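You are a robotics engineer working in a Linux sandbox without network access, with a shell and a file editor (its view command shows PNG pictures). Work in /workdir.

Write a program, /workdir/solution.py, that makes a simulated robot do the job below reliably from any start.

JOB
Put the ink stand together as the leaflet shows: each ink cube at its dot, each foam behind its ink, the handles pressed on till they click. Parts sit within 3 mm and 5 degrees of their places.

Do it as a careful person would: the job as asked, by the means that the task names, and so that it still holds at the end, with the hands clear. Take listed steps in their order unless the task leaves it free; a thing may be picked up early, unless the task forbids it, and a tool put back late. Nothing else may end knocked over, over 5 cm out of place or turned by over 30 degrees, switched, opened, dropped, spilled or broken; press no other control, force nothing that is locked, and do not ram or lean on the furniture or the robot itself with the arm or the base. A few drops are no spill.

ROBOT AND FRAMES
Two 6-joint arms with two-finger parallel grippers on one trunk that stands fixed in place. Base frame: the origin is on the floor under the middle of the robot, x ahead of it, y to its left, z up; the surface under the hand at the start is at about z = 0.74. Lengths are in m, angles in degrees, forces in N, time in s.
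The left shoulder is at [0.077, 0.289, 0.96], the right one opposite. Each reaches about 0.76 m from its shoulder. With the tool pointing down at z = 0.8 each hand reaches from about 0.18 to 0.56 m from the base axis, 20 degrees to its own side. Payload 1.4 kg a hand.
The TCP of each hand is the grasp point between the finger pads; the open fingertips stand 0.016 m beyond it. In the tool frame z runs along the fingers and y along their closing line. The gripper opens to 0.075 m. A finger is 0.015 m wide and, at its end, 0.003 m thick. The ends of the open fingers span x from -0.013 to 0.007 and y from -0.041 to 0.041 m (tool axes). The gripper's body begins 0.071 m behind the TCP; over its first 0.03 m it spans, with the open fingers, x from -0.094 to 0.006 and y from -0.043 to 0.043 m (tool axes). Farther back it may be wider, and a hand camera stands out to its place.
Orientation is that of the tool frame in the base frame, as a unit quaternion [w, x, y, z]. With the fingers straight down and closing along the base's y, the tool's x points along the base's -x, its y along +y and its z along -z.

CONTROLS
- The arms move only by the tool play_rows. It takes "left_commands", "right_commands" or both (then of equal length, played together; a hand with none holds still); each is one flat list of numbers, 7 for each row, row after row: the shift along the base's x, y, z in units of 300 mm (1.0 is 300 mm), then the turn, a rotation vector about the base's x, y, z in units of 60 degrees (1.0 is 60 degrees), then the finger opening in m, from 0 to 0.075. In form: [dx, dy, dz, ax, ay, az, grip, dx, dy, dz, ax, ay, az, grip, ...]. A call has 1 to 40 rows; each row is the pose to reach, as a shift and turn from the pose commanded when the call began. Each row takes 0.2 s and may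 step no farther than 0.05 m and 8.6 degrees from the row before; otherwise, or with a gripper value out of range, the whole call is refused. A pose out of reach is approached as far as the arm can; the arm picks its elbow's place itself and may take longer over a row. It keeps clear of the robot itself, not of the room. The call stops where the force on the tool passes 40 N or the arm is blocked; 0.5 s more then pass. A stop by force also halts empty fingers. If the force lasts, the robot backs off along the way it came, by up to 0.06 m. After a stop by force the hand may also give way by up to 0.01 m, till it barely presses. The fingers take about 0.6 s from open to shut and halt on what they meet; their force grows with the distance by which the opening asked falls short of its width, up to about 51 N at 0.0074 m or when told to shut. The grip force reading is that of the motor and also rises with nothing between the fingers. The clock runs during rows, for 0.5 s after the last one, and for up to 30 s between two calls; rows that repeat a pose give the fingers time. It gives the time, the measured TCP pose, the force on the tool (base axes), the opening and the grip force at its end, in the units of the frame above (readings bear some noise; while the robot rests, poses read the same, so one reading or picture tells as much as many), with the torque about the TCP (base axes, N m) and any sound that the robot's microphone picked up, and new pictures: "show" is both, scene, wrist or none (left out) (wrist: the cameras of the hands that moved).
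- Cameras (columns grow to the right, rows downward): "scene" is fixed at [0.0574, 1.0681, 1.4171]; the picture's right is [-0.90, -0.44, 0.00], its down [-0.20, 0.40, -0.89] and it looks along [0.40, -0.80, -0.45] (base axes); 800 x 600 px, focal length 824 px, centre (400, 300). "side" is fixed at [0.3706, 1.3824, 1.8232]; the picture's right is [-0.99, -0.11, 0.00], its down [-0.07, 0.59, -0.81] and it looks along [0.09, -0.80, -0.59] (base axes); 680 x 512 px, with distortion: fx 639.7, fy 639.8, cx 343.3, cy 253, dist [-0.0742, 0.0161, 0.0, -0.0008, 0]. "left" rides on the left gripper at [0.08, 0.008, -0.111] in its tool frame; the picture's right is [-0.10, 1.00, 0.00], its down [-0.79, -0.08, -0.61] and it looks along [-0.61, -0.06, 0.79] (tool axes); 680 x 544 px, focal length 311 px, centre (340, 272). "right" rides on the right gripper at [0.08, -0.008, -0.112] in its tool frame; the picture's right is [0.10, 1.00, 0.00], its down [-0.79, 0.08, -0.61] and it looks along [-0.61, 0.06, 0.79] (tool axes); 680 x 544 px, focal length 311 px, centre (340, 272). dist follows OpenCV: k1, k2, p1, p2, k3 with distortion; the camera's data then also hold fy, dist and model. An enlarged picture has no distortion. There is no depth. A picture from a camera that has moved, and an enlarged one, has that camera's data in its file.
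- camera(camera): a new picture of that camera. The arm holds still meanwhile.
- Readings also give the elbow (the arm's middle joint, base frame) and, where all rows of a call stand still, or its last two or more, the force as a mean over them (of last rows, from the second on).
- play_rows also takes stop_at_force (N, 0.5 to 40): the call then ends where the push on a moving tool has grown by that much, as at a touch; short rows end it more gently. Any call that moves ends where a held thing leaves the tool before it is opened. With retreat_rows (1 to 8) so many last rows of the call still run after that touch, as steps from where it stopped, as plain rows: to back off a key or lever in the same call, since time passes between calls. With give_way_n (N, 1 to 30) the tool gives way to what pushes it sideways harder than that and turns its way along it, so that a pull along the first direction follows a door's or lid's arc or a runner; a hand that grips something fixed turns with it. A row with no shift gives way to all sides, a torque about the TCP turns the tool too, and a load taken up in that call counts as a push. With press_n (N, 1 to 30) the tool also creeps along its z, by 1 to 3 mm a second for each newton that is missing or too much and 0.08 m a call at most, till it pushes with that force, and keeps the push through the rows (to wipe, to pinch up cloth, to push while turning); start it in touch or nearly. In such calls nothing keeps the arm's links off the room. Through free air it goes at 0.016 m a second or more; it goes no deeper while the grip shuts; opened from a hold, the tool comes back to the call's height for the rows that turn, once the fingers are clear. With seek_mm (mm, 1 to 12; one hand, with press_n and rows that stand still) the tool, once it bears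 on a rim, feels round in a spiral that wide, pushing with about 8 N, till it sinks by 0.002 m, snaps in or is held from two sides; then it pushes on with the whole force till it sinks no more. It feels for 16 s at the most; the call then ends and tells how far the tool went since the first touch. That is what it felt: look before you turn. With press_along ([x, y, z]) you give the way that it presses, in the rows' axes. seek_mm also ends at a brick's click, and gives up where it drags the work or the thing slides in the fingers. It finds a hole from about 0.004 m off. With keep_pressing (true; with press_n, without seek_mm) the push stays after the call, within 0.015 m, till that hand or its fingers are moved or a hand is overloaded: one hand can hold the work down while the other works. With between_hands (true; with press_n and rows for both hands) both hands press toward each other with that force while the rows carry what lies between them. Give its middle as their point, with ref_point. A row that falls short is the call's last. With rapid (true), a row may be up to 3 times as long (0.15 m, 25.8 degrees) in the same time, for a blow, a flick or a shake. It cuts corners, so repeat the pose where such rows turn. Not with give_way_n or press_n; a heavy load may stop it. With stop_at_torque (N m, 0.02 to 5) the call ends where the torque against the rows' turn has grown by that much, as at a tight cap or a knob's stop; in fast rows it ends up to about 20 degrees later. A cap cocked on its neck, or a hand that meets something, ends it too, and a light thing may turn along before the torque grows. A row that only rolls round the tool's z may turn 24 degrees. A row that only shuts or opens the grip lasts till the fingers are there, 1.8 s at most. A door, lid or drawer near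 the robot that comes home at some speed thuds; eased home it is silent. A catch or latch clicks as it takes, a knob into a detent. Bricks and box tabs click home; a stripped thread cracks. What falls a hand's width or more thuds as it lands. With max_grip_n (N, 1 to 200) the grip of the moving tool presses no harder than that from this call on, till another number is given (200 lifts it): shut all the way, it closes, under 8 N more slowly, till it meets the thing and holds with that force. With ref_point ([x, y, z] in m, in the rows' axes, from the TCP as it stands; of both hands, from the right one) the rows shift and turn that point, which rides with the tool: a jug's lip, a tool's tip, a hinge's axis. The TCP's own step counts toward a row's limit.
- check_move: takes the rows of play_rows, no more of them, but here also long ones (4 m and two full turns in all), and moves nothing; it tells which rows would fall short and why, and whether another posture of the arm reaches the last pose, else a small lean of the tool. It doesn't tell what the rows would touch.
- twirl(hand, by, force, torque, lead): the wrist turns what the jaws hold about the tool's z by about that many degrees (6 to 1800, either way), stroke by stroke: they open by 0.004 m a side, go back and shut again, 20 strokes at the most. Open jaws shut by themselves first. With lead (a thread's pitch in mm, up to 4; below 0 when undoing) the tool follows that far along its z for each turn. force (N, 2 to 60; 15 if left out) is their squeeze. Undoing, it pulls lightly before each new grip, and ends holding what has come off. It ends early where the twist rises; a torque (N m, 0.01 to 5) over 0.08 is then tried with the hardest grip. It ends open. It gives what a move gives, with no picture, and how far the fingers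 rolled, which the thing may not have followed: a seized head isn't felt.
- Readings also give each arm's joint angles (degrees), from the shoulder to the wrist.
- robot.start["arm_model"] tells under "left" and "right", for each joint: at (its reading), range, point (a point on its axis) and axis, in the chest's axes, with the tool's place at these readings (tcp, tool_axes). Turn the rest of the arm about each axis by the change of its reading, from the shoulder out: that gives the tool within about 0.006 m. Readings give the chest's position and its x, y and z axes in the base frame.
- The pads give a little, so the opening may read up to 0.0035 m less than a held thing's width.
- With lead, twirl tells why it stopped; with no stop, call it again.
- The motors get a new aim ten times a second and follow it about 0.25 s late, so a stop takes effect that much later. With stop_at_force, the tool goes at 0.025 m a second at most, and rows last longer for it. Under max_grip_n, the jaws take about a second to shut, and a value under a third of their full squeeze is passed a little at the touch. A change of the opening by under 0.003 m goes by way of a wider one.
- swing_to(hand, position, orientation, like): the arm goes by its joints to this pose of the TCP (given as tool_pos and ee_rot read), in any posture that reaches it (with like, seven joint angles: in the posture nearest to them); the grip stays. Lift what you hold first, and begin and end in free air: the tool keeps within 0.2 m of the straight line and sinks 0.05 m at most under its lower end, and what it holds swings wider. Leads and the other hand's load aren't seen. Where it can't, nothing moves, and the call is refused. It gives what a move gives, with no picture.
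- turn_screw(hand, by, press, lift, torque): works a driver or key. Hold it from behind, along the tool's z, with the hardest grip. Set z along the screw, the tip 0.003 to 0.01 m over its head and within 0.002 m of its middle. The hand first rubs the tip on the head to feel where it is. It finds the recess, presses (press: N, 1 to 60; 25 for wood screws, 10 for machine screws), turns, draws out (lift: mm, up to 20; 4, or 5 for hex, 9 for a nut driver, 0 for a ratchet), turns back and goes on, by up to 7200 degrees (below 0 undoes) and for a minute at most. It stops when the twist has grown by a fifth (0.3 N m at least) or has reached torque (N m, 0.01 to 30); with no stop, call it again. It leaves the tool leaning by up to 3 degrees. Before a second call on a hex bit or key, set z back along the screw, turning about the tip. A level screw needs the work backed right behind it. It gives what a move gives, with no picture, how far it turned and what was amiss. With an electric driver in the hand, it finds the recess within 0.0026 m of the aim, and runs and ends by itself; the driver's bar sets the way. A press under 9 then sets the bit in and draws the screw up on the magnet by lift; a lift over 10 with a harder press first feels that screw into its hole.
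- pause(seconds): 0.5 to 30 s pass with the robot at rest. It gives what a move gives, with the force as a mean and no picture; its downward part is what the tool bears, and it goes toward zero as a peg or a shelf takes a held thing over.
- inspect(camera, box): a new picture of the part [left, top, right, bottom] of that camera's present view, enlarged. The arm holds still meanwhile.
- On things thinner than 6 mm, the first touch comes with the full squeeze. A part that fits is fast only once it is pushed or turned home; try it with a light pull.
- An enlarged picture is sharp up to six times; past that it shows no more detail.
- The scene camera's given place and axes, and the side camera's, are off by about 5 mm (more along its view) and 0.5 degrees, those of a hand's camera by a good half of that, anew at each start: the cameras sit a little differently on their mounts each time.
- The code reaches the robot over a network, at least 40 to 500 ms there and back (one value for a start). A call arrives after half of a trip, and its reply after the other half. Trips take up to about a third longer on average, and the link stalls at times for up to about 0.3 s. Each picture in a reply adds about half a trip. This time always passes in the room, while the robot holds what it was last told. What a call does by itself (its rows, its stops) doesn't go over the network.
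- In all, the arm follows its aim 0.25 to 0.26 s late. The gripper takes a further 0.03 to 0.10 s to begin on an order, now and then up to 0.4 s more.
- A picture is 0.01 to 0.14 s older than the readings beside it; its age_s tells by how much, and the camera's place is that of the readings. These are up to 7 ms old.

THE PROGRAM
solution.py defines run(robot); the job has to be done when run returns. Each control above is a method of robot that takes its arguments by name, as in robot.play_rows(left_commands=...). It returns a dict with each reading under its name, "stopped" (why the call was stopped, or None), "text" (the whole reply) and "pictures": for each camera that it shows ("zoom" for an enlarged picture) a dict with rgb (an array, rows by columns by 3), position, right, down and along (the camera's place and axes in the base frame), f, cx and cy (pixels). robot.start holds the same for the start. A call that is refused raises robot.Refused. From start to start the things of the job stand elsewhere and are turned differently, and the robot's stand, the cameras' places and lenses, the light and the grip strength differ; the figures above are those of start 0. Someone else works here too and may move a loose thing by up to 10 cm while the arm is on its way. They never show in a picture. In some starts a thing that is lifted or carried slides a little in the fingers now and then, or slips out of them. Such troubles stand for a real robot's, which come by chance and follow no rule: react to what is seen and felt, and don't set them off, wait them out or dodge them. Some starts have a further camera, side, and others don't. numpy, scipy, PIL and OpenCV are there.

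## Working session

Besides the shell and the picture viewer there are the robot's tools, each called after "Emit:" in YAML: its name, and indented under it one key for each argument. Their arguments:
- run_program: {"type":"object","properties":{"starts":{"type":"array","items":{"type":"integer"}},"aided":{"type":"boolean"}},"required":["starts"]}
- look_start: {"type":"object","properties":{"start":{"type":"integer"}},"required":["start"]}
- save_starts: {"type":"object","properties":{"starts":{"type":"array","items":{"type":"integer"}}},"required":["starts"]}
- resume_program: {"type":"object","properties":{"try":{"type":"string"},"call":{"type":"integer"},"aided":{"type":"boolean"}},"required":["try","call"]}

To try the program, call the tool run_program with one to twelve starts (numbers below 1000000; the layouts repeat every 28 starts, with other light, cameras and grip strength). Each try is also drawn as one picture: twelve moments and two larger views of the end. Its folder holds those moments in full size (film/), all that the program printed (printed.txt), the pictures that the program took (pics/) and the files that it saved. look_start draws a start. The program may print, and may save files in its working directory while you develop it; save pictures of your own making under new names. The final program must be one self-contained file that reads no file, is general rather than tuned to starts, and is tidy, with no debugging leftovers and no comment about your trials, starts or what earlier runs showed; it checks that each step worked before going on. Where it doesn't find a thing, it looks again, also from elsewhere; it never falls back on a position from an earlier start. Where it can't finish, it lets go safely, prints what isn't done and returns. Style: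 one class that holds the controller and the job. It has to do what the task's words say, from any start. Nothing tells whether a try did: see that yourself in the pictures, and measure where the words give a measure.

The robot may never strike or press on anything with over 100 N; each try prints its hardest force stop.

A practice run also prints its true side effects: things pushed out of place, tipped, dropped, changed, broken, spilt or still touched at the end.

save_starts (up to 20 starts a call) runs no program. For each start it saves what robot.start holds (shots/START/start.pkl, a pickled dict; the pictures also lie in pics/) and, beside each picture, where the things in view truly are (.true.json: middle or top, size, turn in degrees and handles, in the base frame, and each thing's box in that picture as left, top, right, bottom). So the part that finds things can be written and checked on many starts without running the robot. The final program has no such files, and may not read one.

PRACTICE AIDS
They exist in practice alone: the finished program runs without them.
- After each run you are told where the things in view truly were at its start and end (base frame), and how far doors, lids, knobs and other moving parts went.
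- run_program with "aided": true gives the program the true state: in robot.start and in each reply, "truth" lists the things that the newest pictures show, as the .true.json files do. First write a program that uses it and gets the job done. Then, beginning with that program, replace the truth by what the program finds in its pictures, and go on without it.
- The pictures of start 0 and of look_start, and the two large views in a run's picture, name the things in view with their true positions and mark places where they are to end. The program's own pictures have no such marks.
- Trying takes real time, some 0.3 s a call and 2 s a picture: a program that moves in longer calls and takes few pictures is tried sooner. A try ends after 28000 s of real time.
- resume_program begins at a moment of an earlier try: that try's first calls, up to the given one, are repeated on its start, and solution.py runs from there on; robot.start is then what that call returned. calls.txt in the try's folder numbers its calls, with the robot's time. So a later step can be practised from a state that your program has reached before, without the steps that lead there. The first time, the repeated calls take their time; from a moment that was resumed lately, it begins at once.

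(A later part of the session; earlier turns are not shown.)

```bash
cd /workdir; ls; ls dev runs; wc -l dev/*.py; cat dev/geo.py
```

```text
dev
pics
runs
shots
solution.py
start0
dev:
ba.pkl
ba.py
base.py
cams15.pkl
e1.py
e2.py
e3.py
err_006_start2.pkl
err_006_start7.pkl
fit.py
geo.py
kin.py
kit.py
m1.py
mont.py
t1.py
t2.py
t3.py
t4.py
t5.py
t6.py
t7.py
t8.py
t9.py

runs:
003_start9
004_start9
005_start15
006_start2
006_start7
   52 dev/ba.py
   35 dev/base.py
   36 dev/e1.py
   35 dev/e2.py
   20 dev/e3.py
  132 dev/fit.py
  295 dev/geo.py
   45 dev/kin.py
   69 dev/kit.py
   19 dev/m1.py
   11 dev/mont.py
    8 dev/t1.py
   12 dev/t2.py
   13 dev/t3.py
   14 dev/t4.py
   26 dev/t5.py
   13 dev/t6.py
   35 dev/t7.py
   35 dev/t8.py
   10 dev/t9.py
  915 total
import itertools
from types import SimpleNamespace as Record

import cv2
import numpy as np
from scipy.optimize import least_squares
from scipy.spatial import ConvexHull
from scipy.spatial.transform import Rotation

MM = 0.001
X, Y, Z = np.eye(3)


# ---------------------------------------------------------------- poses (4 x 4)

def frame(position=(0, 0, 0), yaw=0.0, pitch=0.0, roll=0.0):
    pose = np.eye(4)
    pose[:3, :3] = Rotation.from_euler("ZYX", [yaw, pitch, roll], degrees=True).as_matrix()
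    pose[:3, 3] = position
    return pose


def inv(pose):
    out = np.eye(4)
    out[:3, :3] = pose[:3, :3].T
    out[:3, 3] = -pose[:3, :3].T @ pose[:3, 3]
    return out


def apply(pose, points):
    return np.asarray(points) @ pose[:3, :3].T + pose[:3, 3]


def shifted(pose, shift):
    out = pose.copy()
    out[:3, 3] += shift
    return out


def step_pose(step):
    """Pose from a shift and a rotation vector."""
    pose = np.eye(4)
    pose[:3, :3] = Rotation.from_rotvec(step[3:]).as_matrix()
    pose[:3, 3] = step[:3]
    return pose


def pose_step(pose):
    return np.r_[pose[:3, 3], Rotation.from_matrix(pose[:3, :3]).as_rotvec()]


def gap(start, end):
    """Shift and rotation vector from one pose to another, in the outer frame's axes."""
    turn = Rotation.from_matrix(end[:3, :3] @ start[:3, :3].T).as_rotvec()
    return np.r_[end[:3, 3] - start[:3, 3], turn]


def moved(pose, step):
    """The pose after a shift and a turn about its own origin, in the outer frame's axes."""
    out = shifted(pose, step[:3])
    out[:3, :3] = Rotation.from_rotvec(step[3:]).as_matrix() @ pose[:3, :3]
    return out


def yaw_of(pose):
    return np.degrees(np.arctan2(pose[1, 0], pose[0, 0]))


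def tilt_of(pose):
    return np.degrees(np.arccos(np.clip(pose[2, 2], -1, 1)))


def unit(vectors):
    return vectors / (np.linalg.norm(vectors, axis=-1, keepdims=True) + 1e-12)


def spread(shift_mm, turn_deg):
    """Standard deviations of a pose, from millimetres and degrees."""
    return np.r_[np.broadcast_to(shift_mm, 3) * MM, np.radians(np.broadcast_to(turn_deg, 3))]


# ---------------------------------------------------------------- shapes (given in mm)
# A shape has edge samples, samples of its turned sides, and convex solids.
# Edge row: point, tangent, normals of both faces, rounding radius, length, tone.
# Side row: radius, height, radial and upward normal, length, tone.
# Tone: +1 where the shape is darker than what is seen beside it, -1 lighter, 0 either.

def edge_rows(points, tangents, first, second, radius, length, tone):
    rows = np.zeros((len(points), 15))
    rows[:, 0:3], rows[:, 3:6] = np.asarray(points) * MM, tangents
    rows[:, 6:9], rows[:, 9:12] = first, second
    rows[:, 12:] = radius * MM, length * MM, tone
    return rows


def line(start, end, first, second, radius=0.0, tone=0, pitch=3.0):
    start, end = np.array(start, float), np.array(end, float)
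    length = np.linalg.norm(end - start)
    count = max(2, round(length / pitch))
    part = (np.arange(count)[:, None] + 0.5) / count
    return edge_rows(start + part * (end - start), unit(end - start), first, second,
                     radius, length / count, tone)


def circle(centre, radius, first, second, tone=0, pitch=2.5):
    """A level circle; the faces' normals are given as (radial, upward)."""
    count = round(2 * np.pi * radius / pitch)
    angle = 2 * np.pi * np.arange(count) / count
    out = np.c_[np.cos(angle), np.sin(angle), np.zeros(count)]
    return edge_rows(np.array(centre) + radius * out, np.cross(Z, out), first[0] * out + first[1] * Z,
                     second[0] * out + second[1] * Z, 0, pitch / 2, tone)


def solid(points):
    points = np.array(points, float) * MM
    planes = np.unique(ConvexHull(points).equations.round(9), axis=0)
    return Record(points=points, planes=planes)


def shape(edges=(), sides=(), solids=()):
    return Record(edges=np.vstack([np.zeros((0, 15)), *edges]),
                  sides=np.vstack([np.zeros((0, 6)), *sides]), solids=list(solids))


def joined(*shapes):
    return shape([s.edges for s in shapes], [s.sides for s in shapes],
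                 [piece for s in shapes for piece in s.solids])


def block(centre, size, radius=0.0, tone=0, pitch=3.0):
    centre, half, axes = np.array(centre, float), np.array(size) / 2, np.eye(3)
    edges = []
    for along, (a, b) in enumerate([(1, 2), (0, 2), (0, 1)]):
        for sign_a, sign_b in itertools.product((-1, 1), repeat=2):
            first, second = sign_a * axes[a], sign_b * axes[b]
            middle = centre + (first + second) * (half - radius)
            reach = axes[along] * (half - radius - 0.5)
            edges.append(line(middle - reach, middle + reach, first, second, radius, tone, pitch))
    corners = centre + np.array(list(itertools.product((-1, 1), repeat=3))) * half
    return shape(edges, solids=[solid(corners)])


def square_rim(centre, half_x, half_y):
    """The mouth of a rectangular hole in a level face."""
    edges = []
    for out, along, half, reach in ((X, Y, half_x, half_y), (Y, X, half_y, half_x)):
        for sign in (-1, 1):
            middle = np.array(centre) + sign * half * out
            edges.append(line(middle - (reach - 0.7) * along, middle + (reach - 0.7) * along,
                              Z, -sign * out, tone=-1, pitch=2.0))
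    return shape(edges)


def turned(profile, pieces, sharp=(), tone=0):
    """A body of revolution from (radius, height) points; pieces are its convex runs."""
    profile = np.array(profile, float)
    run = np.diff(profile, axis=0)
    normals = np.vstack([(0, -1), unit(run)[:, ::-1] * (1, -1), (0, 1)])
    edges, sides = [], []
    for i, (radius, height) in enumerate(profile):
        below, above = normals[i], normals[i + 1]
        if below[0] * above[1] - below[1] * above[0] > 0:
            ring = circle((0, 0, height), radius, below, above, tone)
            ring[:, 12] = 0 if i in sharp else 0.01 * MM
            edges.append(ring)
    for start, way, normal in zip(profile, run, normals[1:]):
        length = np.linalg.norm(way)
        count = max(1, round(length / 2.0))
        for part in (np.arange(count) + 0.5) / count:
            sides.append([*(start + part * way) * MM, *normal, length / count * MM, tone])
    angle = np.linspace(0, 2 * np.pi, 12, endpoint=False)
    solids = [solid([(r * np.cos(a), r * np.sin(a), h) for r, h in profile[first:last + 1] for a in angle])
              for first, last in pieces]
    return shape(edges, sides, solids)


def outline(form, eye):
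    """Points, tangents, outward ways, lengths and tones of the lines that show from eye."""
    e = form.edges
    sight = unit(eye - e[:, :3])
    first, second = (np.sum(e[:, k:k + 3] * sight, 1) > 0.02 for k in (6, 9))
    bulge = e[:, 6:9] + e[:, 9:12]
    out = unit(np.cross(e[:, 3:6], sight))
    crease = first & second
    # Across a crease, "outward" is the way to the steeper of the two faces.
    steep = np.where(np.abs(e[:, 8:9]) < np.abs(e[:, 11:12]), e[:, 6:9], e[:, 9:12])
    out *= np.sign(np.sum(out * np.where(crease[:, None], steep, bulge), 1, keepdims=True) + 1e-9)
    keep = (first ^ second) | (crease & (e[:, 12] == 0))
    tone = np.where(crease & (e[:, 14] > 0), 0, e[:, 14])
    parts = [np.c_[e[:, :3] + e[:, 12:13] * out, e[:, 3:6], out, e[:, 13], tone][keep]]
    radius, height, radial, upward, length, tone = form.sides.T
    cosine = (radial * radius - upward * (eye[2] - height)) / (radial * np.hypot(*eye[:2]) + 1e-12)
    for sign in (-1, 1):
        angle = np.arctan2(eye[1], eye[0]) + sign * np.arccos(np.clip(cosine, -1, 1))
        c, s = np.cos(angle), np.sin(angle)
        parts.append(np.c_[radius * c, radius * s, height, -upward * c, -upward * s, radial,
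                           radial * c, radial * s, upward, length, tone][np.abs(cosine) < 0.9])
    return np.vstack(parts)


def hidden(points, eye, planes, margin):
    """Which points lie behind or in a convex solid grown by margin, as seen from eye."""
    at_eye = planes[:, :3] @ eye + planes[:, 3] - margin
    slope = (points - eye) @ planes[:, :3].T
    with np.errstate(divide="ignore", invalid="ignore"):
        cross = -at_eye / slope
    enter = np.where(slope < 0, cross, 0).max(1)
    leave = np.where(slope > 0, cross, 1).min(1)
    return np.maximum(enter, 0) < np.minimum(leave, 1)


# ---------------------------------------------------------------- pictures

def project(view, camera, points):
    local = apply(inv(camera), points)
    return local[..., :2] / np.maximum(local[..., 2:], 1e-3) * view.f + view.centre


def ray_hit(view, camera, pixels, height):
    """Where the rays through these pixels meet a level plane."""
    pixels = np.atleast_2d(pixels)
    rays = np.c_[(pixels - view.centre) / view.f, np.ones(len(pixels))] @ camera[:3, :3].T
    return camera[:3, 3] + rays * ((height - camera[2, 3]) / np.minimum(rays[:, 2], -1e-3))[:, None]


def make_view(picture):
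    camera = np.eye(4)
    axes = np.array([picture["right"], picture["down"], picture["along"]], float).T
    camera[:3, :3] = Rotation.from_matrix(axes).as_matrix()
    camera[:3, 3] = picture["position"]
    rgb = np.ascontiguousarray(picture["rgb"])
    return Record(rgb=rgb, smooth=cv2.GaussianBlur(rgb.astype(np.float32), (0, 0), 0.8), told=camera,
                  f=float(picture["f"]), centre=np.array([picture["cx"], picture["cy"]]) - 0.5)


def sample(image, pixels):
    """Bilinear values of an image at an array (n, m, 2) of pixels."""
    pixels = pixels.astype(np.float32)
    chunks = [cv2.remap(image, pixels[i:i + 30000, :, 0], pixels[i:i + 30000, :, 1], cv2.INTER_LINEAR,
                        borderMode=cv2.BORDER_REPLICATE) for i in range(0, len(pixels), 30000)]
    return np.concatenate(chunks)


def visible_lines(camera, bodies, others):
    """The unhidden outline samples of bodies, in the outer frame, each with its body's index."""
    rows = []
    for index, body in enumerate(bodies):
        part = outline(body.shape, apply(inv(body.pose), camera[:3, 3]))
        turn = body.pose[:3, :3].T
        rows.append(np.c_[apply(body.pose, part[:, :3]), part[:, 3:6] @ turn, part[:, 6:9] @ turn,
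                          part[:, 9:], np.full(len(part), index)])
    rows = np.vstack(rows)
    rows = rows[apply(inv(camera), rows[:, :3])[:, 2] > 0.03]
    lifted = rows[:, :3] + 0.7 * MM * unit(camera[:3, 3] - rows[:, :3])
    seen = np.ones(len(rows), bool)
    for index, body in enumerate([*bodies, *others]):
        back = inv(body.pose)
        points, eye = apply(back, lifted), apply(back, camera[:3, 3])
        own = rows[:, 11] == index
        for piece in body.shape.solids:
            if own.any():
                seen[own] &= ~hidden(points[own], eye, piece.planes, -0.9 * MM)
            test = seen & ~own
            seen[test] &= ~hidden(points[test], eye, piece.planes, body.blind)
    return rows[seen]


def image_lines(view, camera, rows, border=4):
    """The samples that fall in a view, with their pixels and image directions."""
    pixel = project(view, camera, rows[:, :3])
    along = project(view, camera, rows[:, :3] + rows[:, 3:6] * rows[:, 9:10]) - pixel
    length = np.linalg.norm(along, axis=1)
    normal = unit(along)[:, ::-1] * (1, -1)
    outward = project(view, camera, rows[:, :3] + 0.1 * MM * rows[:, 6:9]) - pixel
    normal *= np.sign(np.sum(normal * outward, 1, keepdims=True) + 1e-12)
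    size = np.array(view.rgb.shape[1::-1])
    keep = np.all((pixel > border) & (pixel < size - 1 - border), 1) & (length > 0.3)
    return rows[keep], pixel[keep], normal[keep], length[keep]


def edge_offsets(view, pixel, normal, length, tone, reach):
    """The three strongest edges within reach pixels along each normal: offsets and strengths."""
    steps = np.arange(-reach - 2, reach + 3)
    across = pixel[:, None] + steps[None, :, None] * normal[:, None]
    along = (normal[:, ::-1] * (1, -1) * np.clip(length / 3, 0.5, 4)[:, None])[:, None]
    profile = sum(sample(view.smooth, across + k * along) for k in (-1, -0.5, 0, 0.5, 1)) / 5
    slope = (profile[:, 2:] - profile[:, :-2]) / 2
    power = np.linalg.norm(slope, axis=2)
    left, middle, right = power[:, :-2], power[:, 1:-1], power[:, 2:]
    strength = middle / (profile[:, 2:-2].mean(2) + 25)
    strength *= np.where(tone[:, None] * slope[:, 1:-1].sum(2) < 0, 0.25, 1)
    strength *= (middle > left) & (middle >= right)
    offset = steps[2:-2] + 0.5 * (left - right) / np.minimum(left - 2 * middle + right, -1e-6)
    best = np.argsort(-strength, axis=1)[:, :3]
    return np.take_along_axis(offset, best, 1), np.take_along_axis(strength, best, 1)
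```

```bash
cd /workdir; cat dev/fit.py; cat dev/kit.py
```

```text
from geo import *


def edge_maps(view, blur):
    """For eight directions, how near each pixel lies to an edge that runs that way (0 to 1)."""
    smooth = cv2.GaussianBlur(view.smooth, (0, 0), 0.8)
    level = smooth.mean(2) + 25
    gx, gy = (cv2.Sobel(smooth, cv2.CV_32F, *order) / 8 for order in ((1, 0), (0, 1)))
    xx, xy, yy = (gx * gx).sum(2), (gx * gy).sum(2), (gy * gy).sum(2)
    maps = []
    for angle in np.arange(8) * np.pi / 8:
        c, s = float(np.cos(angle)), float(np.sin(angle))
        across = np.sqrt(np.maximum(c * c * xx + 2 * c * s * xy + s * s * yy, 0))
        along = np.sqrt(np.maximum(s * s * xx - 2 * c * s * xy + c * c * yy, 0))
        power = np.maximum(across - 1.2 * along, 0) / level
        power = power ** 2 / (power ** 2 + 0.04 ** 2)
        if blur > 1:
            power = cv2.dilate(power, np.ones((2 * (blur // 2) + 1,) * 2))
        maps.append(cv2.GaussianBlur(power, (0, 0), 0.3 + blur / 2))
    return np.pad(np.array(maps), ((0, 0), (1, 1), (1, 1)))


def edge_score(maps, pixel, normal):
    """Mean edge evidence of sets of samples; the last but one axis runs over a set."""
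    way = np.round(np.arctan2(normal[..., 1], normal[..., 0]) * 8 / np.pi).astype(int) % 8
    column = np.clip(np.round(pixel[..., 0]).astype(int) + 1, 0, maps.shape[2] - 1)
    row = np.clip(np.round(pixel[..., 1]).astype(int) + 1, 0, maps.shape[1] - 1)
    return maps[way, row, column].mean(-1)


def thinned(length, count):
    """Indices of about count samples that lie evenly along the outline in the picture."""
    run = np.cumsum(np.minimum(length, 12))
    return np.unique(np.searchsorted(run, np.linspace(0, run[-1], count, endpoint=False)))


def rough_cameras(view, camera, rows, swing_deg, count):
    """The best few camera poses near this one that lay the outline on the picture's edges."""
    rows, _, normal, length = image_lines(view, camera, rows)
    if len(rows) < 20:
        return []
    pick = thinned(length, 220)
    local, normal = apply(inv(camera), rows[pick, :3]), normal[pick]
    maps = edge_maps(view, 5)
    swing = np.radians(np.arange(-swing_deg, swing_deg + 0.1, 0.8))
    turns = np.array(list(itertools.product(swing, swing, np.radians([-2.4, 0, 2.4]))))
    matrices = Rotation.from_rotvec(turns).as_matrix().astype(np.float32)
    found = []
    for shift in itertools.product(np.array([-8, 0, 8]) * MM, repeat=3):
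        seen = (local - shift).astype(np.float32) @ matrices
        score = edge_score(maps, seen[..., :2] / seen[..., 2:] * view.f + view.centre, normal)
        found.append((score.max(), camera @ step_pose(np.r_[shift, turns[score.argmax()]])))
    return [pose for _, pose in sorted(found, key=lambda item: -item[0])[:count]]


def fit(views, camera, bodies, others, loose, reaches):
    """Lay the outlines of bodies on the edges in pictures that were taken from one place.

    loose lists what may move: records with body (an index; None for the camera), axes (the frame
    of its motion), spread (of that motion) and step (the motion to begin with, and the result).
    Bodies that ride go with the camera. Returns the camera, the poses and the support by body.
    """
    for item in loose:
        item.step = item.step.copy()
    prior = np.concatenate([item.spread for item in loose]) ** -2.0
    riding = np.array([body.rides for body in bodies])

    def placed():
        motion = {item.body: item.axes @ step_pose(item.step) @ inv(item.axes) for item in loose}
        carry = motion.get(None, np.eye(4))
        things = [Record(**{**vars(body), "pose": (carry if body.rides else np.eye(4))
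                            @ motion.get(i, np.eye(4)) @ body.pose})
                  for i, body in enumerate([*bodies, *others])]
        return carry, things[:len(bodies)], things[len(bodies):]

    for reach in reaches:
        carry, now, blockers = placed()
        eye = carry @ camera
        lines = visible_lines(eye, now, blockers)
        slopes, offsets, strengths, scales, owners = [], [], [], [], []
        for view in views:
            rows, pixel, normal, length = image_lines(view, eye, lines)
            if not len(rows):
                continue
            zoom = np.sqrt(view.f / 311)
            offset, strength = edge_offsets(view, pixel, normal, length, rows[:, 10], round(reach * zoom))
            local = apply(inv(eye), rows[:, :3])
            pull = np.c_[normal, -np.sum(normal * local[:, :2], 1) / local[:, 2]] * view.f / local[:, 2:]
            pull = pull @ eye[:3, :3].T
            owner, columns = rows[:, 11].astype(int), []
            for item in loose:
                if item.body is None:
                    axes, share = carry @ item.axes, -1.0 * ~riding[owner]
                else:
                    axes = (carry if riding[item.body] else np.eye(4)) @ shifted(
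                        item.axes, item.axes[:3, :3] @ item.step[:3])
                    share = 1.0 * (owner == item.body)
                lever = np.cross(rows[:, :3] - axes[:3, 3], pull)
                columns.append(np.c_[pull @ axes[:3, :3], lever @ axes[:3, :3]] * share[:, None])
            slopes.append(np.hstack(columns) / zoom)
            offsets.append(offset / zoom)
            strengths.append(strength)
            scales.append(np.clip(length / 6, 0.2, 1))
            owners.append(owner)
        if not slopes:
            return Record(camera=eye, poses=[b.pose for b in now], seen=np.zeros(len(bodies)),
                          support=np.zeros(len(bodies)), covariance=np.diag(1 / prior))
        slope, offset, strength, scale, owner = (
            np.concatenate(part) for part in (slopes, offsets, strengths, scales, owners))
        trust = strength ** 2 / (strength ** 2 + 0.04 ** 2) * (strength > 0.012)
        state = np.concatenate([item.step for item in loose])
        change = np.zeros(len(state))
        for width in np.array([0.6, 0.45, 0.33, 0.25, 0.25]) * reach:
            miss = offset - (slope @ change)[:, None]
            merit = trust * np.sqrt(strength) / (1 + (miss / width) ** 2)
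            chosen = (np.arange(len(miss)), merit.argmax(1))
            weight = scale * trust[chosen] / (1 + (miss[chosen] / width) ** 2) ** 2 / max(0.7, width) ** 2
            normal_matrix = slope.T @ (slope * weight[:, None]) + np.diag(prior)
            change = np.linalg.solve(normal_matrix, slope.T @ (weight * offset[chosen]) - prior * state)
        for k, item in enumerate(loose):
            item.step += change[6 * k:6 * k + 6]
    miss = offset - (slope @ change)[:, None]
    agrees = np.max(trust * (np.abs(miss) < 0.8), 1) > 0.2
    seen = np.bincount(owner, scale, len(bodies))
    carry, now, _ = placed()
    return Record(camera=carry @ camera, poses=[body.pose for body in now], seen=seen,
                  support=np.bincount(owner, agrees * scale, len(bodies)) / np.maximum(seen, 1e-6),
                  covariance=np.linalg.inv(normal_matrix))


def may_move(body, axes, deviation, step=None):
    return Record(body=body, axes=axes, spread=deviation, step=np.zeros(6) if step is None else step)
from geo import *
G=dict(px=-32.,pp=60.,ph=16.8,sx=35.,sy=102.,sa=15.5,sb=6.5,dx=-60.,dr=7.1,
 wr=17.25,wp=60.,by=102.,ba=15.5,bb=6.5,cr=2.0,cz=13.0,ro=9.,ri=6.,ur=1.,uh=45.,ut=12.,ub=12.,uw=30.,fr=15.85,fh=15.,
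 hx=70.,hy=32.,hz=14.,bor=1.5, h0=15.,h1=2.,h2=9.0,h3=11.0,h4=13.5,h5=5.5,h6=16.,h7=7.,h8=19.0,h9=6.2,h10=21.5,h11=10.2,h12=37.20,h13=10.2,h14=56.50,h15=7.4,ldz=9.0,utw=12.,ubw=12.,cw=32.,lw=32.,uy=50.,ch=22.,sg=1.,st=8.,sh=8.,sl=80.,sl2=70.,ry=70.,rl=70.,rw=8.,rh=10.,rx=113.)
def shapes(g):
    g=Record(**g)
    S={}
    S['base']=joined(block((0,0,-11),(140,240,22),tone=1,pitch=5),
      *[square_rim((g.px,k*g.pp,0),g.ph,g.ph) for k in(-1,0,1)],
      *[square_rim((g.sx,k*g.sy,0),g.sa,g.sb) for k in(-1,1)],
      shape([circle((g.dx,k*g.pp,0.1),g.dr,(0,1),(0,1),pitch=2) for k in(-1,0,1)]))
    S['board']=block((0,0,-4.5),(310,720,9),radius=g.bor,pitch=12)
    S['stops']=joined(*[block((k*(70+g.sg+g.st/2),0,g.sh/2),(g.st,g.sl,g.sh),1.) for k in(-1,1)],*[block((0,k*(120+g.sg+g.st/2),g.sh/2),(g.sl2,g.st,g.sh),1.) for k in(-1,1)],
      *[block((g.rx,232+k*g.ry,g.rh/2),(g.rl,g.rw,g.rh),1.) for k in(-1,1)])
    S['bar']=joined(block((0,0,6),(54,240,12),tone=1,pitch=4),*[square_rim((0,k*g.by,12),g.ba,g.bb) for k in(-1,1)],
      shape([circle((0,k*g.wp,12),g.wr,(0,1),(-1,0),tone=-1) for k in(-1,0,1)]))
    S['cube']=joined(block((0,0,g.cz/2),(g.cw,g.cw,g.cz),g.cr),block((0,0,g.ch-g.ldz/2),(g.lw,g.lw,g.ldz),g.cr),shape([circle((0,0,g.ch+.1),r,(0,1),(0,1),pitch=2) for r in(g.ro,g.ri)]))
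    S['foam']=turned([(g.fr,0),(g.fr,g.fh)],[(0,1)],sharp=(0,1))
    S['upright']=joined(block((0,0,g.ub+g.uh/2),(g.uy,g.ubw,g.uh),g.ur),block((0,0,g.ub/2+.5),(g.uw,12,g.ub+1),g.ur),block((0,0,(69+g.ub+g.uh)/2-.5),(g.uw,g.utw,69-g.ub-g.uh+1),g.ur))
    S['holder']=block((0,0,g.hz/2),(g.hx,g.hy,g.hz))
    S['handle']=turned([(g.h0,0),(g.h0,g.h2),(g.h4,g.h3),(g.h5,g.h3+.01),(g.h5,g.h6),(g.h7,g.h8),(g.h9,g.h10),(g.h11,g.h12),(g.h13,g.h14),(g.h15,63)],[(0,2),(3,4),(6,9)])
    return S
def body(name,S,pos,yaw=0,blind=0.5*MM): return Record(name=name,shape=S[name],pose=frame(pos,yaw),blind=blind)
def world(S,y0=0.045,foam=(0.533,-0.252)):
    B=[body('base',S,(0.492,y0,0.771)),body('board',S,(0.565,y0,0.749),blind=-2*MM),body('bar',S,(0.605,y0+0.232,0.759))]
    B+=[body('upright',S,(0.49,y0+y,0.751)) for y in(0.2,0.28)]+[body('holder',S,(0.49,y0+y,0.749)) for y in(0.2,0.28)]
    B+=[body('stops',S,(0.492,y0,0.749))]
    for y in(-0.175,-0.243,-0.311):
        B+=[body('cube',S,(0.47,y0+y,0.749)),body('foam',S,(0.535,y0+y,0.749)),body('handle',S,(0.6,y0+y,0.749))]
    B[-2].pose[:2,3]=foam
    return B
def draw(view,camera,bodies,others=(),scale=1):
    im=cv2.resize(view.rgb,None,fx=scale,fy=scale,interpolation=cv2.INTER_CUBIC)[...,::-1].copy()
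    rows,px,n,l=image_lines(view,camera,visible_lines(camera,bodies,others))
    for p,r in zip(px,rows):
        cv2.circle(im,tuple(np.round(((p+.5)*scale-.5)*16).astype(int)),14,[(0,255,255),(0,0,255),(0,255,0)][int(r[10])],-1,cv2.LINE_AA,4)
    return im
from fit import *
def body(name,S,pos,yaw=0,blind=0.5*MM): return Record(name=name,shape=S[name],pose=frame(pos,yaw),blind=blind,rides=False)
def finger_solids(sign):
    tip=[(x,sign*y,16.5) for x in(-4,6.5) for y in(0,3)]
    knee=[(x,sign*y,-7) for x in(-24,6.5) for y in(0,7.5)]
    root=[(x,sign*y,z) for x,z in((-60,-48),(6.5,-48),(6.5,-71),(-94,-71)) for y in(0,25.5)]
    return [solid(tip+knee),solid(knee+root)]
FING={s:shape(solids=finger_solids(s)) for s in(-1,1)}
PALM=shape(solids=block((-44,0,-128),(104,100,144)).solids)
def gripper(tool,opening):
    return [Record(shape=FING[s],pose=tool@frame((0,s*opening/2,0)),blind=2.5*MM,rides=True) for s in(-1,1)]+[Record(shape=PALM,pose=tool,blind=2*MM,rides=True)]
def tool_of(r,h):
    q=r[h+'_ee_rot'];T=np.eye(4);T[:3,:3]=Rotation.from_quat([*q[1:],q[0]]).as_matrix();T[:3,3]=r[h+'_tool_pos'];return T
def align(views,tool,B,opening,reach=36):
    v=views[0];cam=v.told;O=gripper(tool,opening)
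    best=None
    for c in rough_cameras(v,cam,visible_lines(cam,B,O),7,4):
        L=[may_move(None,tool,spread(10,4),pose_step(inv(tool)@c@inv(cam)@tool))]
        f=fit([v],cam,B,O,L,[8,5,3,2]);sc=(f.support*f.seen).sum()/f.seen.sum()
        if best is None or sc>best[0]: best=(sc,f,L)
    sc,f,L=best
    f=fit(views,cam,B,O,L,[2,2]);return f,L[0].step,sc

def world_from(S,truth):
    B=[]
    for t in truth:
        n=[k for k in('base','board','bar','upright','cube','foam','handle') if k in t['name']]
        if not n: continue
        n=n[0];x,y,_=t['centre'];z=dict(base=.771,board=.749,bar=.759,upright=.751).get(n,.749)
        B.append(body(n,S,(x,y,z),t['yaw']+90,blind=-2*MM if n=='board' else .5*MM))
        if n=='upright': B.append(body('holder',S,(x,y,.749)))
    return B
```

```bash
cd /workdir; cat dev/base.py; cat dev/kin.py; cat dev/t7.py; cat dev/t8.py
```

```text
import numpy as np, pickle, time, cv2
from scipy.spatial.transform import Rotation as Ro
def ori(yaw,lean,roll=0):
    return Ro.from_euler('ZYX',[yaw,-lean,roll],degrees=True).as_matrix()@np.diag([-1.,1,-1])
class Dev:
    def __init__(s,robot):
        s.robot=robot; s.r=dict(robot.start); s.log=[]
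        s.cmd={h:s.pose(h) for h in ('left','right')}
        s.grip={h:s.r[h+'_opening'] for h in ('left','right')}
    def pose(s,h):
        q=s.r[h+'_ee_rot']
        return np.array(s.r[h+'_tool_pos']),Ro.from_quat([q[1],q[2],q[3],q[0]]).as_matrix()
    def rows(s,h,p,R,grip=None,step=0.03,astep=6,hold=1):
        p0,R0=s.cmd[h]; d=np.array(p)-p0; w=Ro.from_matrix(R@R0.T).as_rotvec(degrees=True)
        n=int(max(1,np.ceil(np.linalg.norm(d)/step),np.ceil(np.linalg.norm(w)/astep)))
        g=s.grip[h] if grip is None else grip
        out=[]
        for k in list(range(1,n+1))+[n]*hold:
            out+=list(d*k/n/0.3)+list(w*k/n/60)+[g]
        return [float(x) for x in out],g
    def go(s,h,p,R,grip=None,step=0.03,astep=6,hold=1,quiet=False,**kw):
        rows,g=s.rows(h,p,R,grip,step,astep,hold)
        r=s.robot.play_rows(**{h+'_commands':rows},**kw)
        s.r.update(r); s.cmd[h]=(np.array(p),R); s.grip[h]=g
        if not quiet: s.show(h)
        return r
    def show(s,h):
        p,R=s.cmd[h]; P,Q=s.pose(h)
        print(f"t={s.r['time_s']:.1f}",h,'cmd',np.round(p,4),'err',np.round((P-p)*1000,1),np.round(Ro.from_matrix(Q@R.T).as_rotvec(degrees=True),1),'F',s.r[h+'_wrist_force'],'q',s.r[h+'_joint angles'],'op',s.r[h+'_opening'],s.r['stopped'])
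    def snap(s,cam,name,box=None):
        r=s.robot.camera(camera=cam) if box is None else s.robot.inspect(camera=cam,box=box)
        p=r['pictures'][cam if box is None else 'zoom']
        pickle.dump(dict(pic=p,r={k:v for k,v in s.r.items() if k!='pictures'},cam=cam),open(name+'.pkl','wb'))
        cv2.imwrite(name+'.png',p['rgb'][...,::-1])
        return p
import numpy as np, pickle
from scipy.spatial.transform import Rotation as Ro
from scipy.optimize import least_squares
st=pickle.load(open('/workdir/shots/0/start.pkl','rb'))
AM=st['arm_model']; CH=np.array([0,0,0.96])
def fk(h,q,AM=AM):
    m=AM[h]; R=np.eye(3); t=np.zeros(3)
    for i in range(7):
        if i==2: continue
        a=np.array(m['axis'][i]); a=a/np.linalg.norm(a); p=np.array(m['point'][i])
        Ri=Ro.from_rotvec(a*np.radians(q[i]-m['at'][i])).as_matrix()
        t=R@(p-Ri@p)+t; R=R@Ri
    return R@np.array(m['tcp'])+t+CH, R@np.array(m['tool_axes']).T
def ori(yaw,lean):
    return Ro.from_euler('z',yaw,degrees=True).as_matrix()@Ro.from_euler('y',-lean,degrees=True).as_matrix()@np.diag([-1.,1,-1])
def ik(h,p,R):
    m=AM[h]; rg=np.array(m['range']); idx=[0,1,3,4,5,6]
    def f(x):
        q=np.zeros(7); q[idx]=x
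        P,Q=fk(h,q)
        return np.r_[(P-p)*1000,Ro.from_matrix(Q@R.T).as_rotvec()*200]
    s=least_squares(f,np.array([m['at'][0],50,70,50,90,m['at'][6]]),bounds=(np.maximum(rg[idx,0],[-999,-999,14,-999,-999,-999]),rg[idx,1]))
    return s.x,np.linalg.norm(s.fun)
if __name__=='__main__':
    print(np.array(AM['left']['tool_axes']))
    def tab(name,h,p,yaws):
        for yaw in yaws:
            o=[]
            for lean in (0,10,20,30,40,50):
                q,e=ik(h,np.array(p),ori(yaw,lean))
                o.append(f'{lean}:'+(f'e{q[2]:.0f}' if e<0.5 else '--'))
            print(name,h,np.round(p,3),'yaw',yaw,' '.join(o))
    for y0 in (0.095,0.045,-0.005,-0.055):
        print('== y0',y0)
        tab('cube dst','right',[0.465,y0+0.055,0.785],[0,90])
        tab('cube dst mid','right',[0.465,y0,0.785],[0,90])
        tab('cube dst right','right',[0.465,y0-0.055,0.785],[0])
        tab('upr src','left',[0.49,y0+0.2,0.81],[0])
        tab('upr dst','left',[0.53,y0-0.1,0.82],[0,-90])
        tab('upr dst','left',[0.53,y0+0.1,0.82],[0])
        tab('bar src','left',[0.605,y0+0.232,0.775],[-90,90])
        tab('bar dst','left',[0.53,y0,0.84],[-90])
        tab('foam dst','right',[0.53,y0+0.055,0.85],[40])
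        tab('handle src','right',[0.6,y0-0.175,0.80],[20])
        tab('handle dst','right',[0.53,y0+0.055,0.90],[40])
from kit import *
import pickle,sys
def chain(m,q):
    T=frame((0,0,.96));ax=[]
    for i in range(7):
        if i==2: continue
        a=unit(np.array(m['axis'][i]));p=np.array(m['point'][i])
        ax.append((T[:3,:3]@a,apply(T,p)))
        T=T@frame(p)@step_pose(np.r_[0,0,0,a*np.radians(q[i]-m['at'][i])])@frame(-p)
    return ax
def feats(m,q,tool,kind):
    ax=chain(m,q);tcp=tool[:3,3];R=tool[:3,:3]
    J=np.array([np.r_[np.cross(a,tcp-p),a] for a,p in ax]).T
    K=np.zeros((6,6));K[:3,:3]=R;K[3:,3:]=R
    F=[J*np.radians(2),K*spread(3,.3)]
    if 'T' in kind: F.append(K*spread(6,2.5))
    if 'B' in kind: F.append(np.array([np.r_[e,0,0,0]*.006 for e in np.eye(3)]+[np.r_[np.cross(e,tcp-ax[0][1]),e]*np.radians(1) for e in np.eye(3)]).T)
    if 'G' in kind:
        # gravity torque approx: lever of tcp and wrist
        lev=np.array([J[2,i] for i in range(6)]);F.append(J*lev*np.radians(2))
    if 'L' in kind: F.append(J*np.radians(np.delete(np.array(q),2)-np.array([20,45,70,45,90,0]))*0.01)
    return np.hstack(F)
for kind in('','T','B','TB','TG','TBG','TL','TBGL'):
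  o=[]
  for run in('006_start2','006_start7'):
    out,AM=pickle.load(open(f'err_{run}.pkl','rb'))
    for h in('left','right'):
        Dd=[(feats(AM[h],q,t,kind),gap(t,tr)) for hh,q,t,tr,sc in out if hh==h and sc>.65]
        w=1/spread(.6,.12);E=[]
        for i in range(len(Dd)):
            A=np.vstack([a*w[:,None] for j,(a,e) in enumerate(Dd) if j!=i]);b=np.concatenate([e*w for j,(a,e) in enumerate(Dd) if j!=i])
            x=np.linalg.solve(A.T@A+np.eye(A.shape[1]),A.T@b);E.append(Dd[i][0]@x-Dd[i][1])
        E=np.array(E);o.append(f'{np.sqrt((E[:,:3]**2).sum(1).mean())*1000:.2f}mm {np.degrees(np.sqrt((E[:,3:]**2).sum(1).mean())):.2f}deg')
        if kind=='TBG': print(np.round(x,1))
  print(kind,o)
from kit import *
import pickle
data=[]
for h,ns in(('right',['fr75','fr50','fr30']),('left',['fl75','fl30'])):
    for n in ns:
      for suf in('','_z0'):
        d=pickle.load(open(f'../runs/005_start15/{n}{suf}.pkl','rb'));v=make_view(d['pic']);data.append((h,v,inv(tool_of(d['r'],h))@v.told,d['r'][h+'_opening']))
def lines(a):
    return [((6.5,a[0],13),(6.5,a[1],-5),1),((6.5,a[2],-11),(6.5,a[3],-38),1),((a[4],0,12),(a[5],0,2),-1),((a[6],0,-2),(a[7],0,-24),-1),((6.5,1.0,16),(6.5,2.2,16),0)]
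def pts(a,op):
    P=[];T=[];O=[]
    for s in(-1,1):
        for p,q,o in lines(a):
            p=np.array(p)*[1,s,1]*MM+[0,s*op/2,0];q=np.array(q)*[1,s,1]*MM+[0,s*op/2,0];n=10 if o else 3
            for k in np.linspace(0,1,n): P.append(p+k*(q-p));T.append(unit(q-p));O.append(s*o*Y if o else Z)
    return np.array(P),np.array(T),np.array(O)
x=np.r_[3.3,7.,9.,20.,-7,-15,-18,-32,np.zeros(6)]
x[8:11]=[0,.5,-2.5]
def cam(h,M,x): return shifted(M,(x[8:11] if h=='right' else x[11:14])*MM)
for reach in(10,8,5,3,2,2):
    obs=[]
    for h,v,M,op in data:
        P,T,O=pts(x,op);rows=np.c_[P,T,O,np.full(len(P),.001),np.ones(len(P)),np.arange(len(P))]
        rows,px,n,l=image_lines(v,cam(h,M,x),rows);o,s=edge_offsets(v,px,n,l,rows[:,10],round(reach*np.sqrt(v.f/311)))
        obs.append((rows[:,11].astype(int),px+n*o[:,:1],n,s[:,0]>.05))
    def f(x):
        return np.concatenate([np.sum((project(v,cam(h,M,x),pts(x,op)[0][i])-u)*n,1)*w for (h,v,M,op),(i,u,n,w) in zip(data,obs)])
    r=least_squares(f,x,loss='cauchy',f_scale=.5);x=r.x
print(x.round(2),np.median(np.abs(r.fun)))
ims=[]
for h,v,M,op in [data[i] for i in(1,5,7,9)]:
    im=v.rgb[...,::-1].copy()
    for p in project(v,cam(h,M,x),pts(x,op)[0]): cv2.circle(im,tuple(np.round(p*16).astype(int)),14,(0,255,255),-1,cv2.LINE_AA,4)
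    ims.append(im[:400])
cv2.imwrite('../pics/m.png',np.vstack([np.hstack(ims[i:i+2]) for i in(0,2)]))
```

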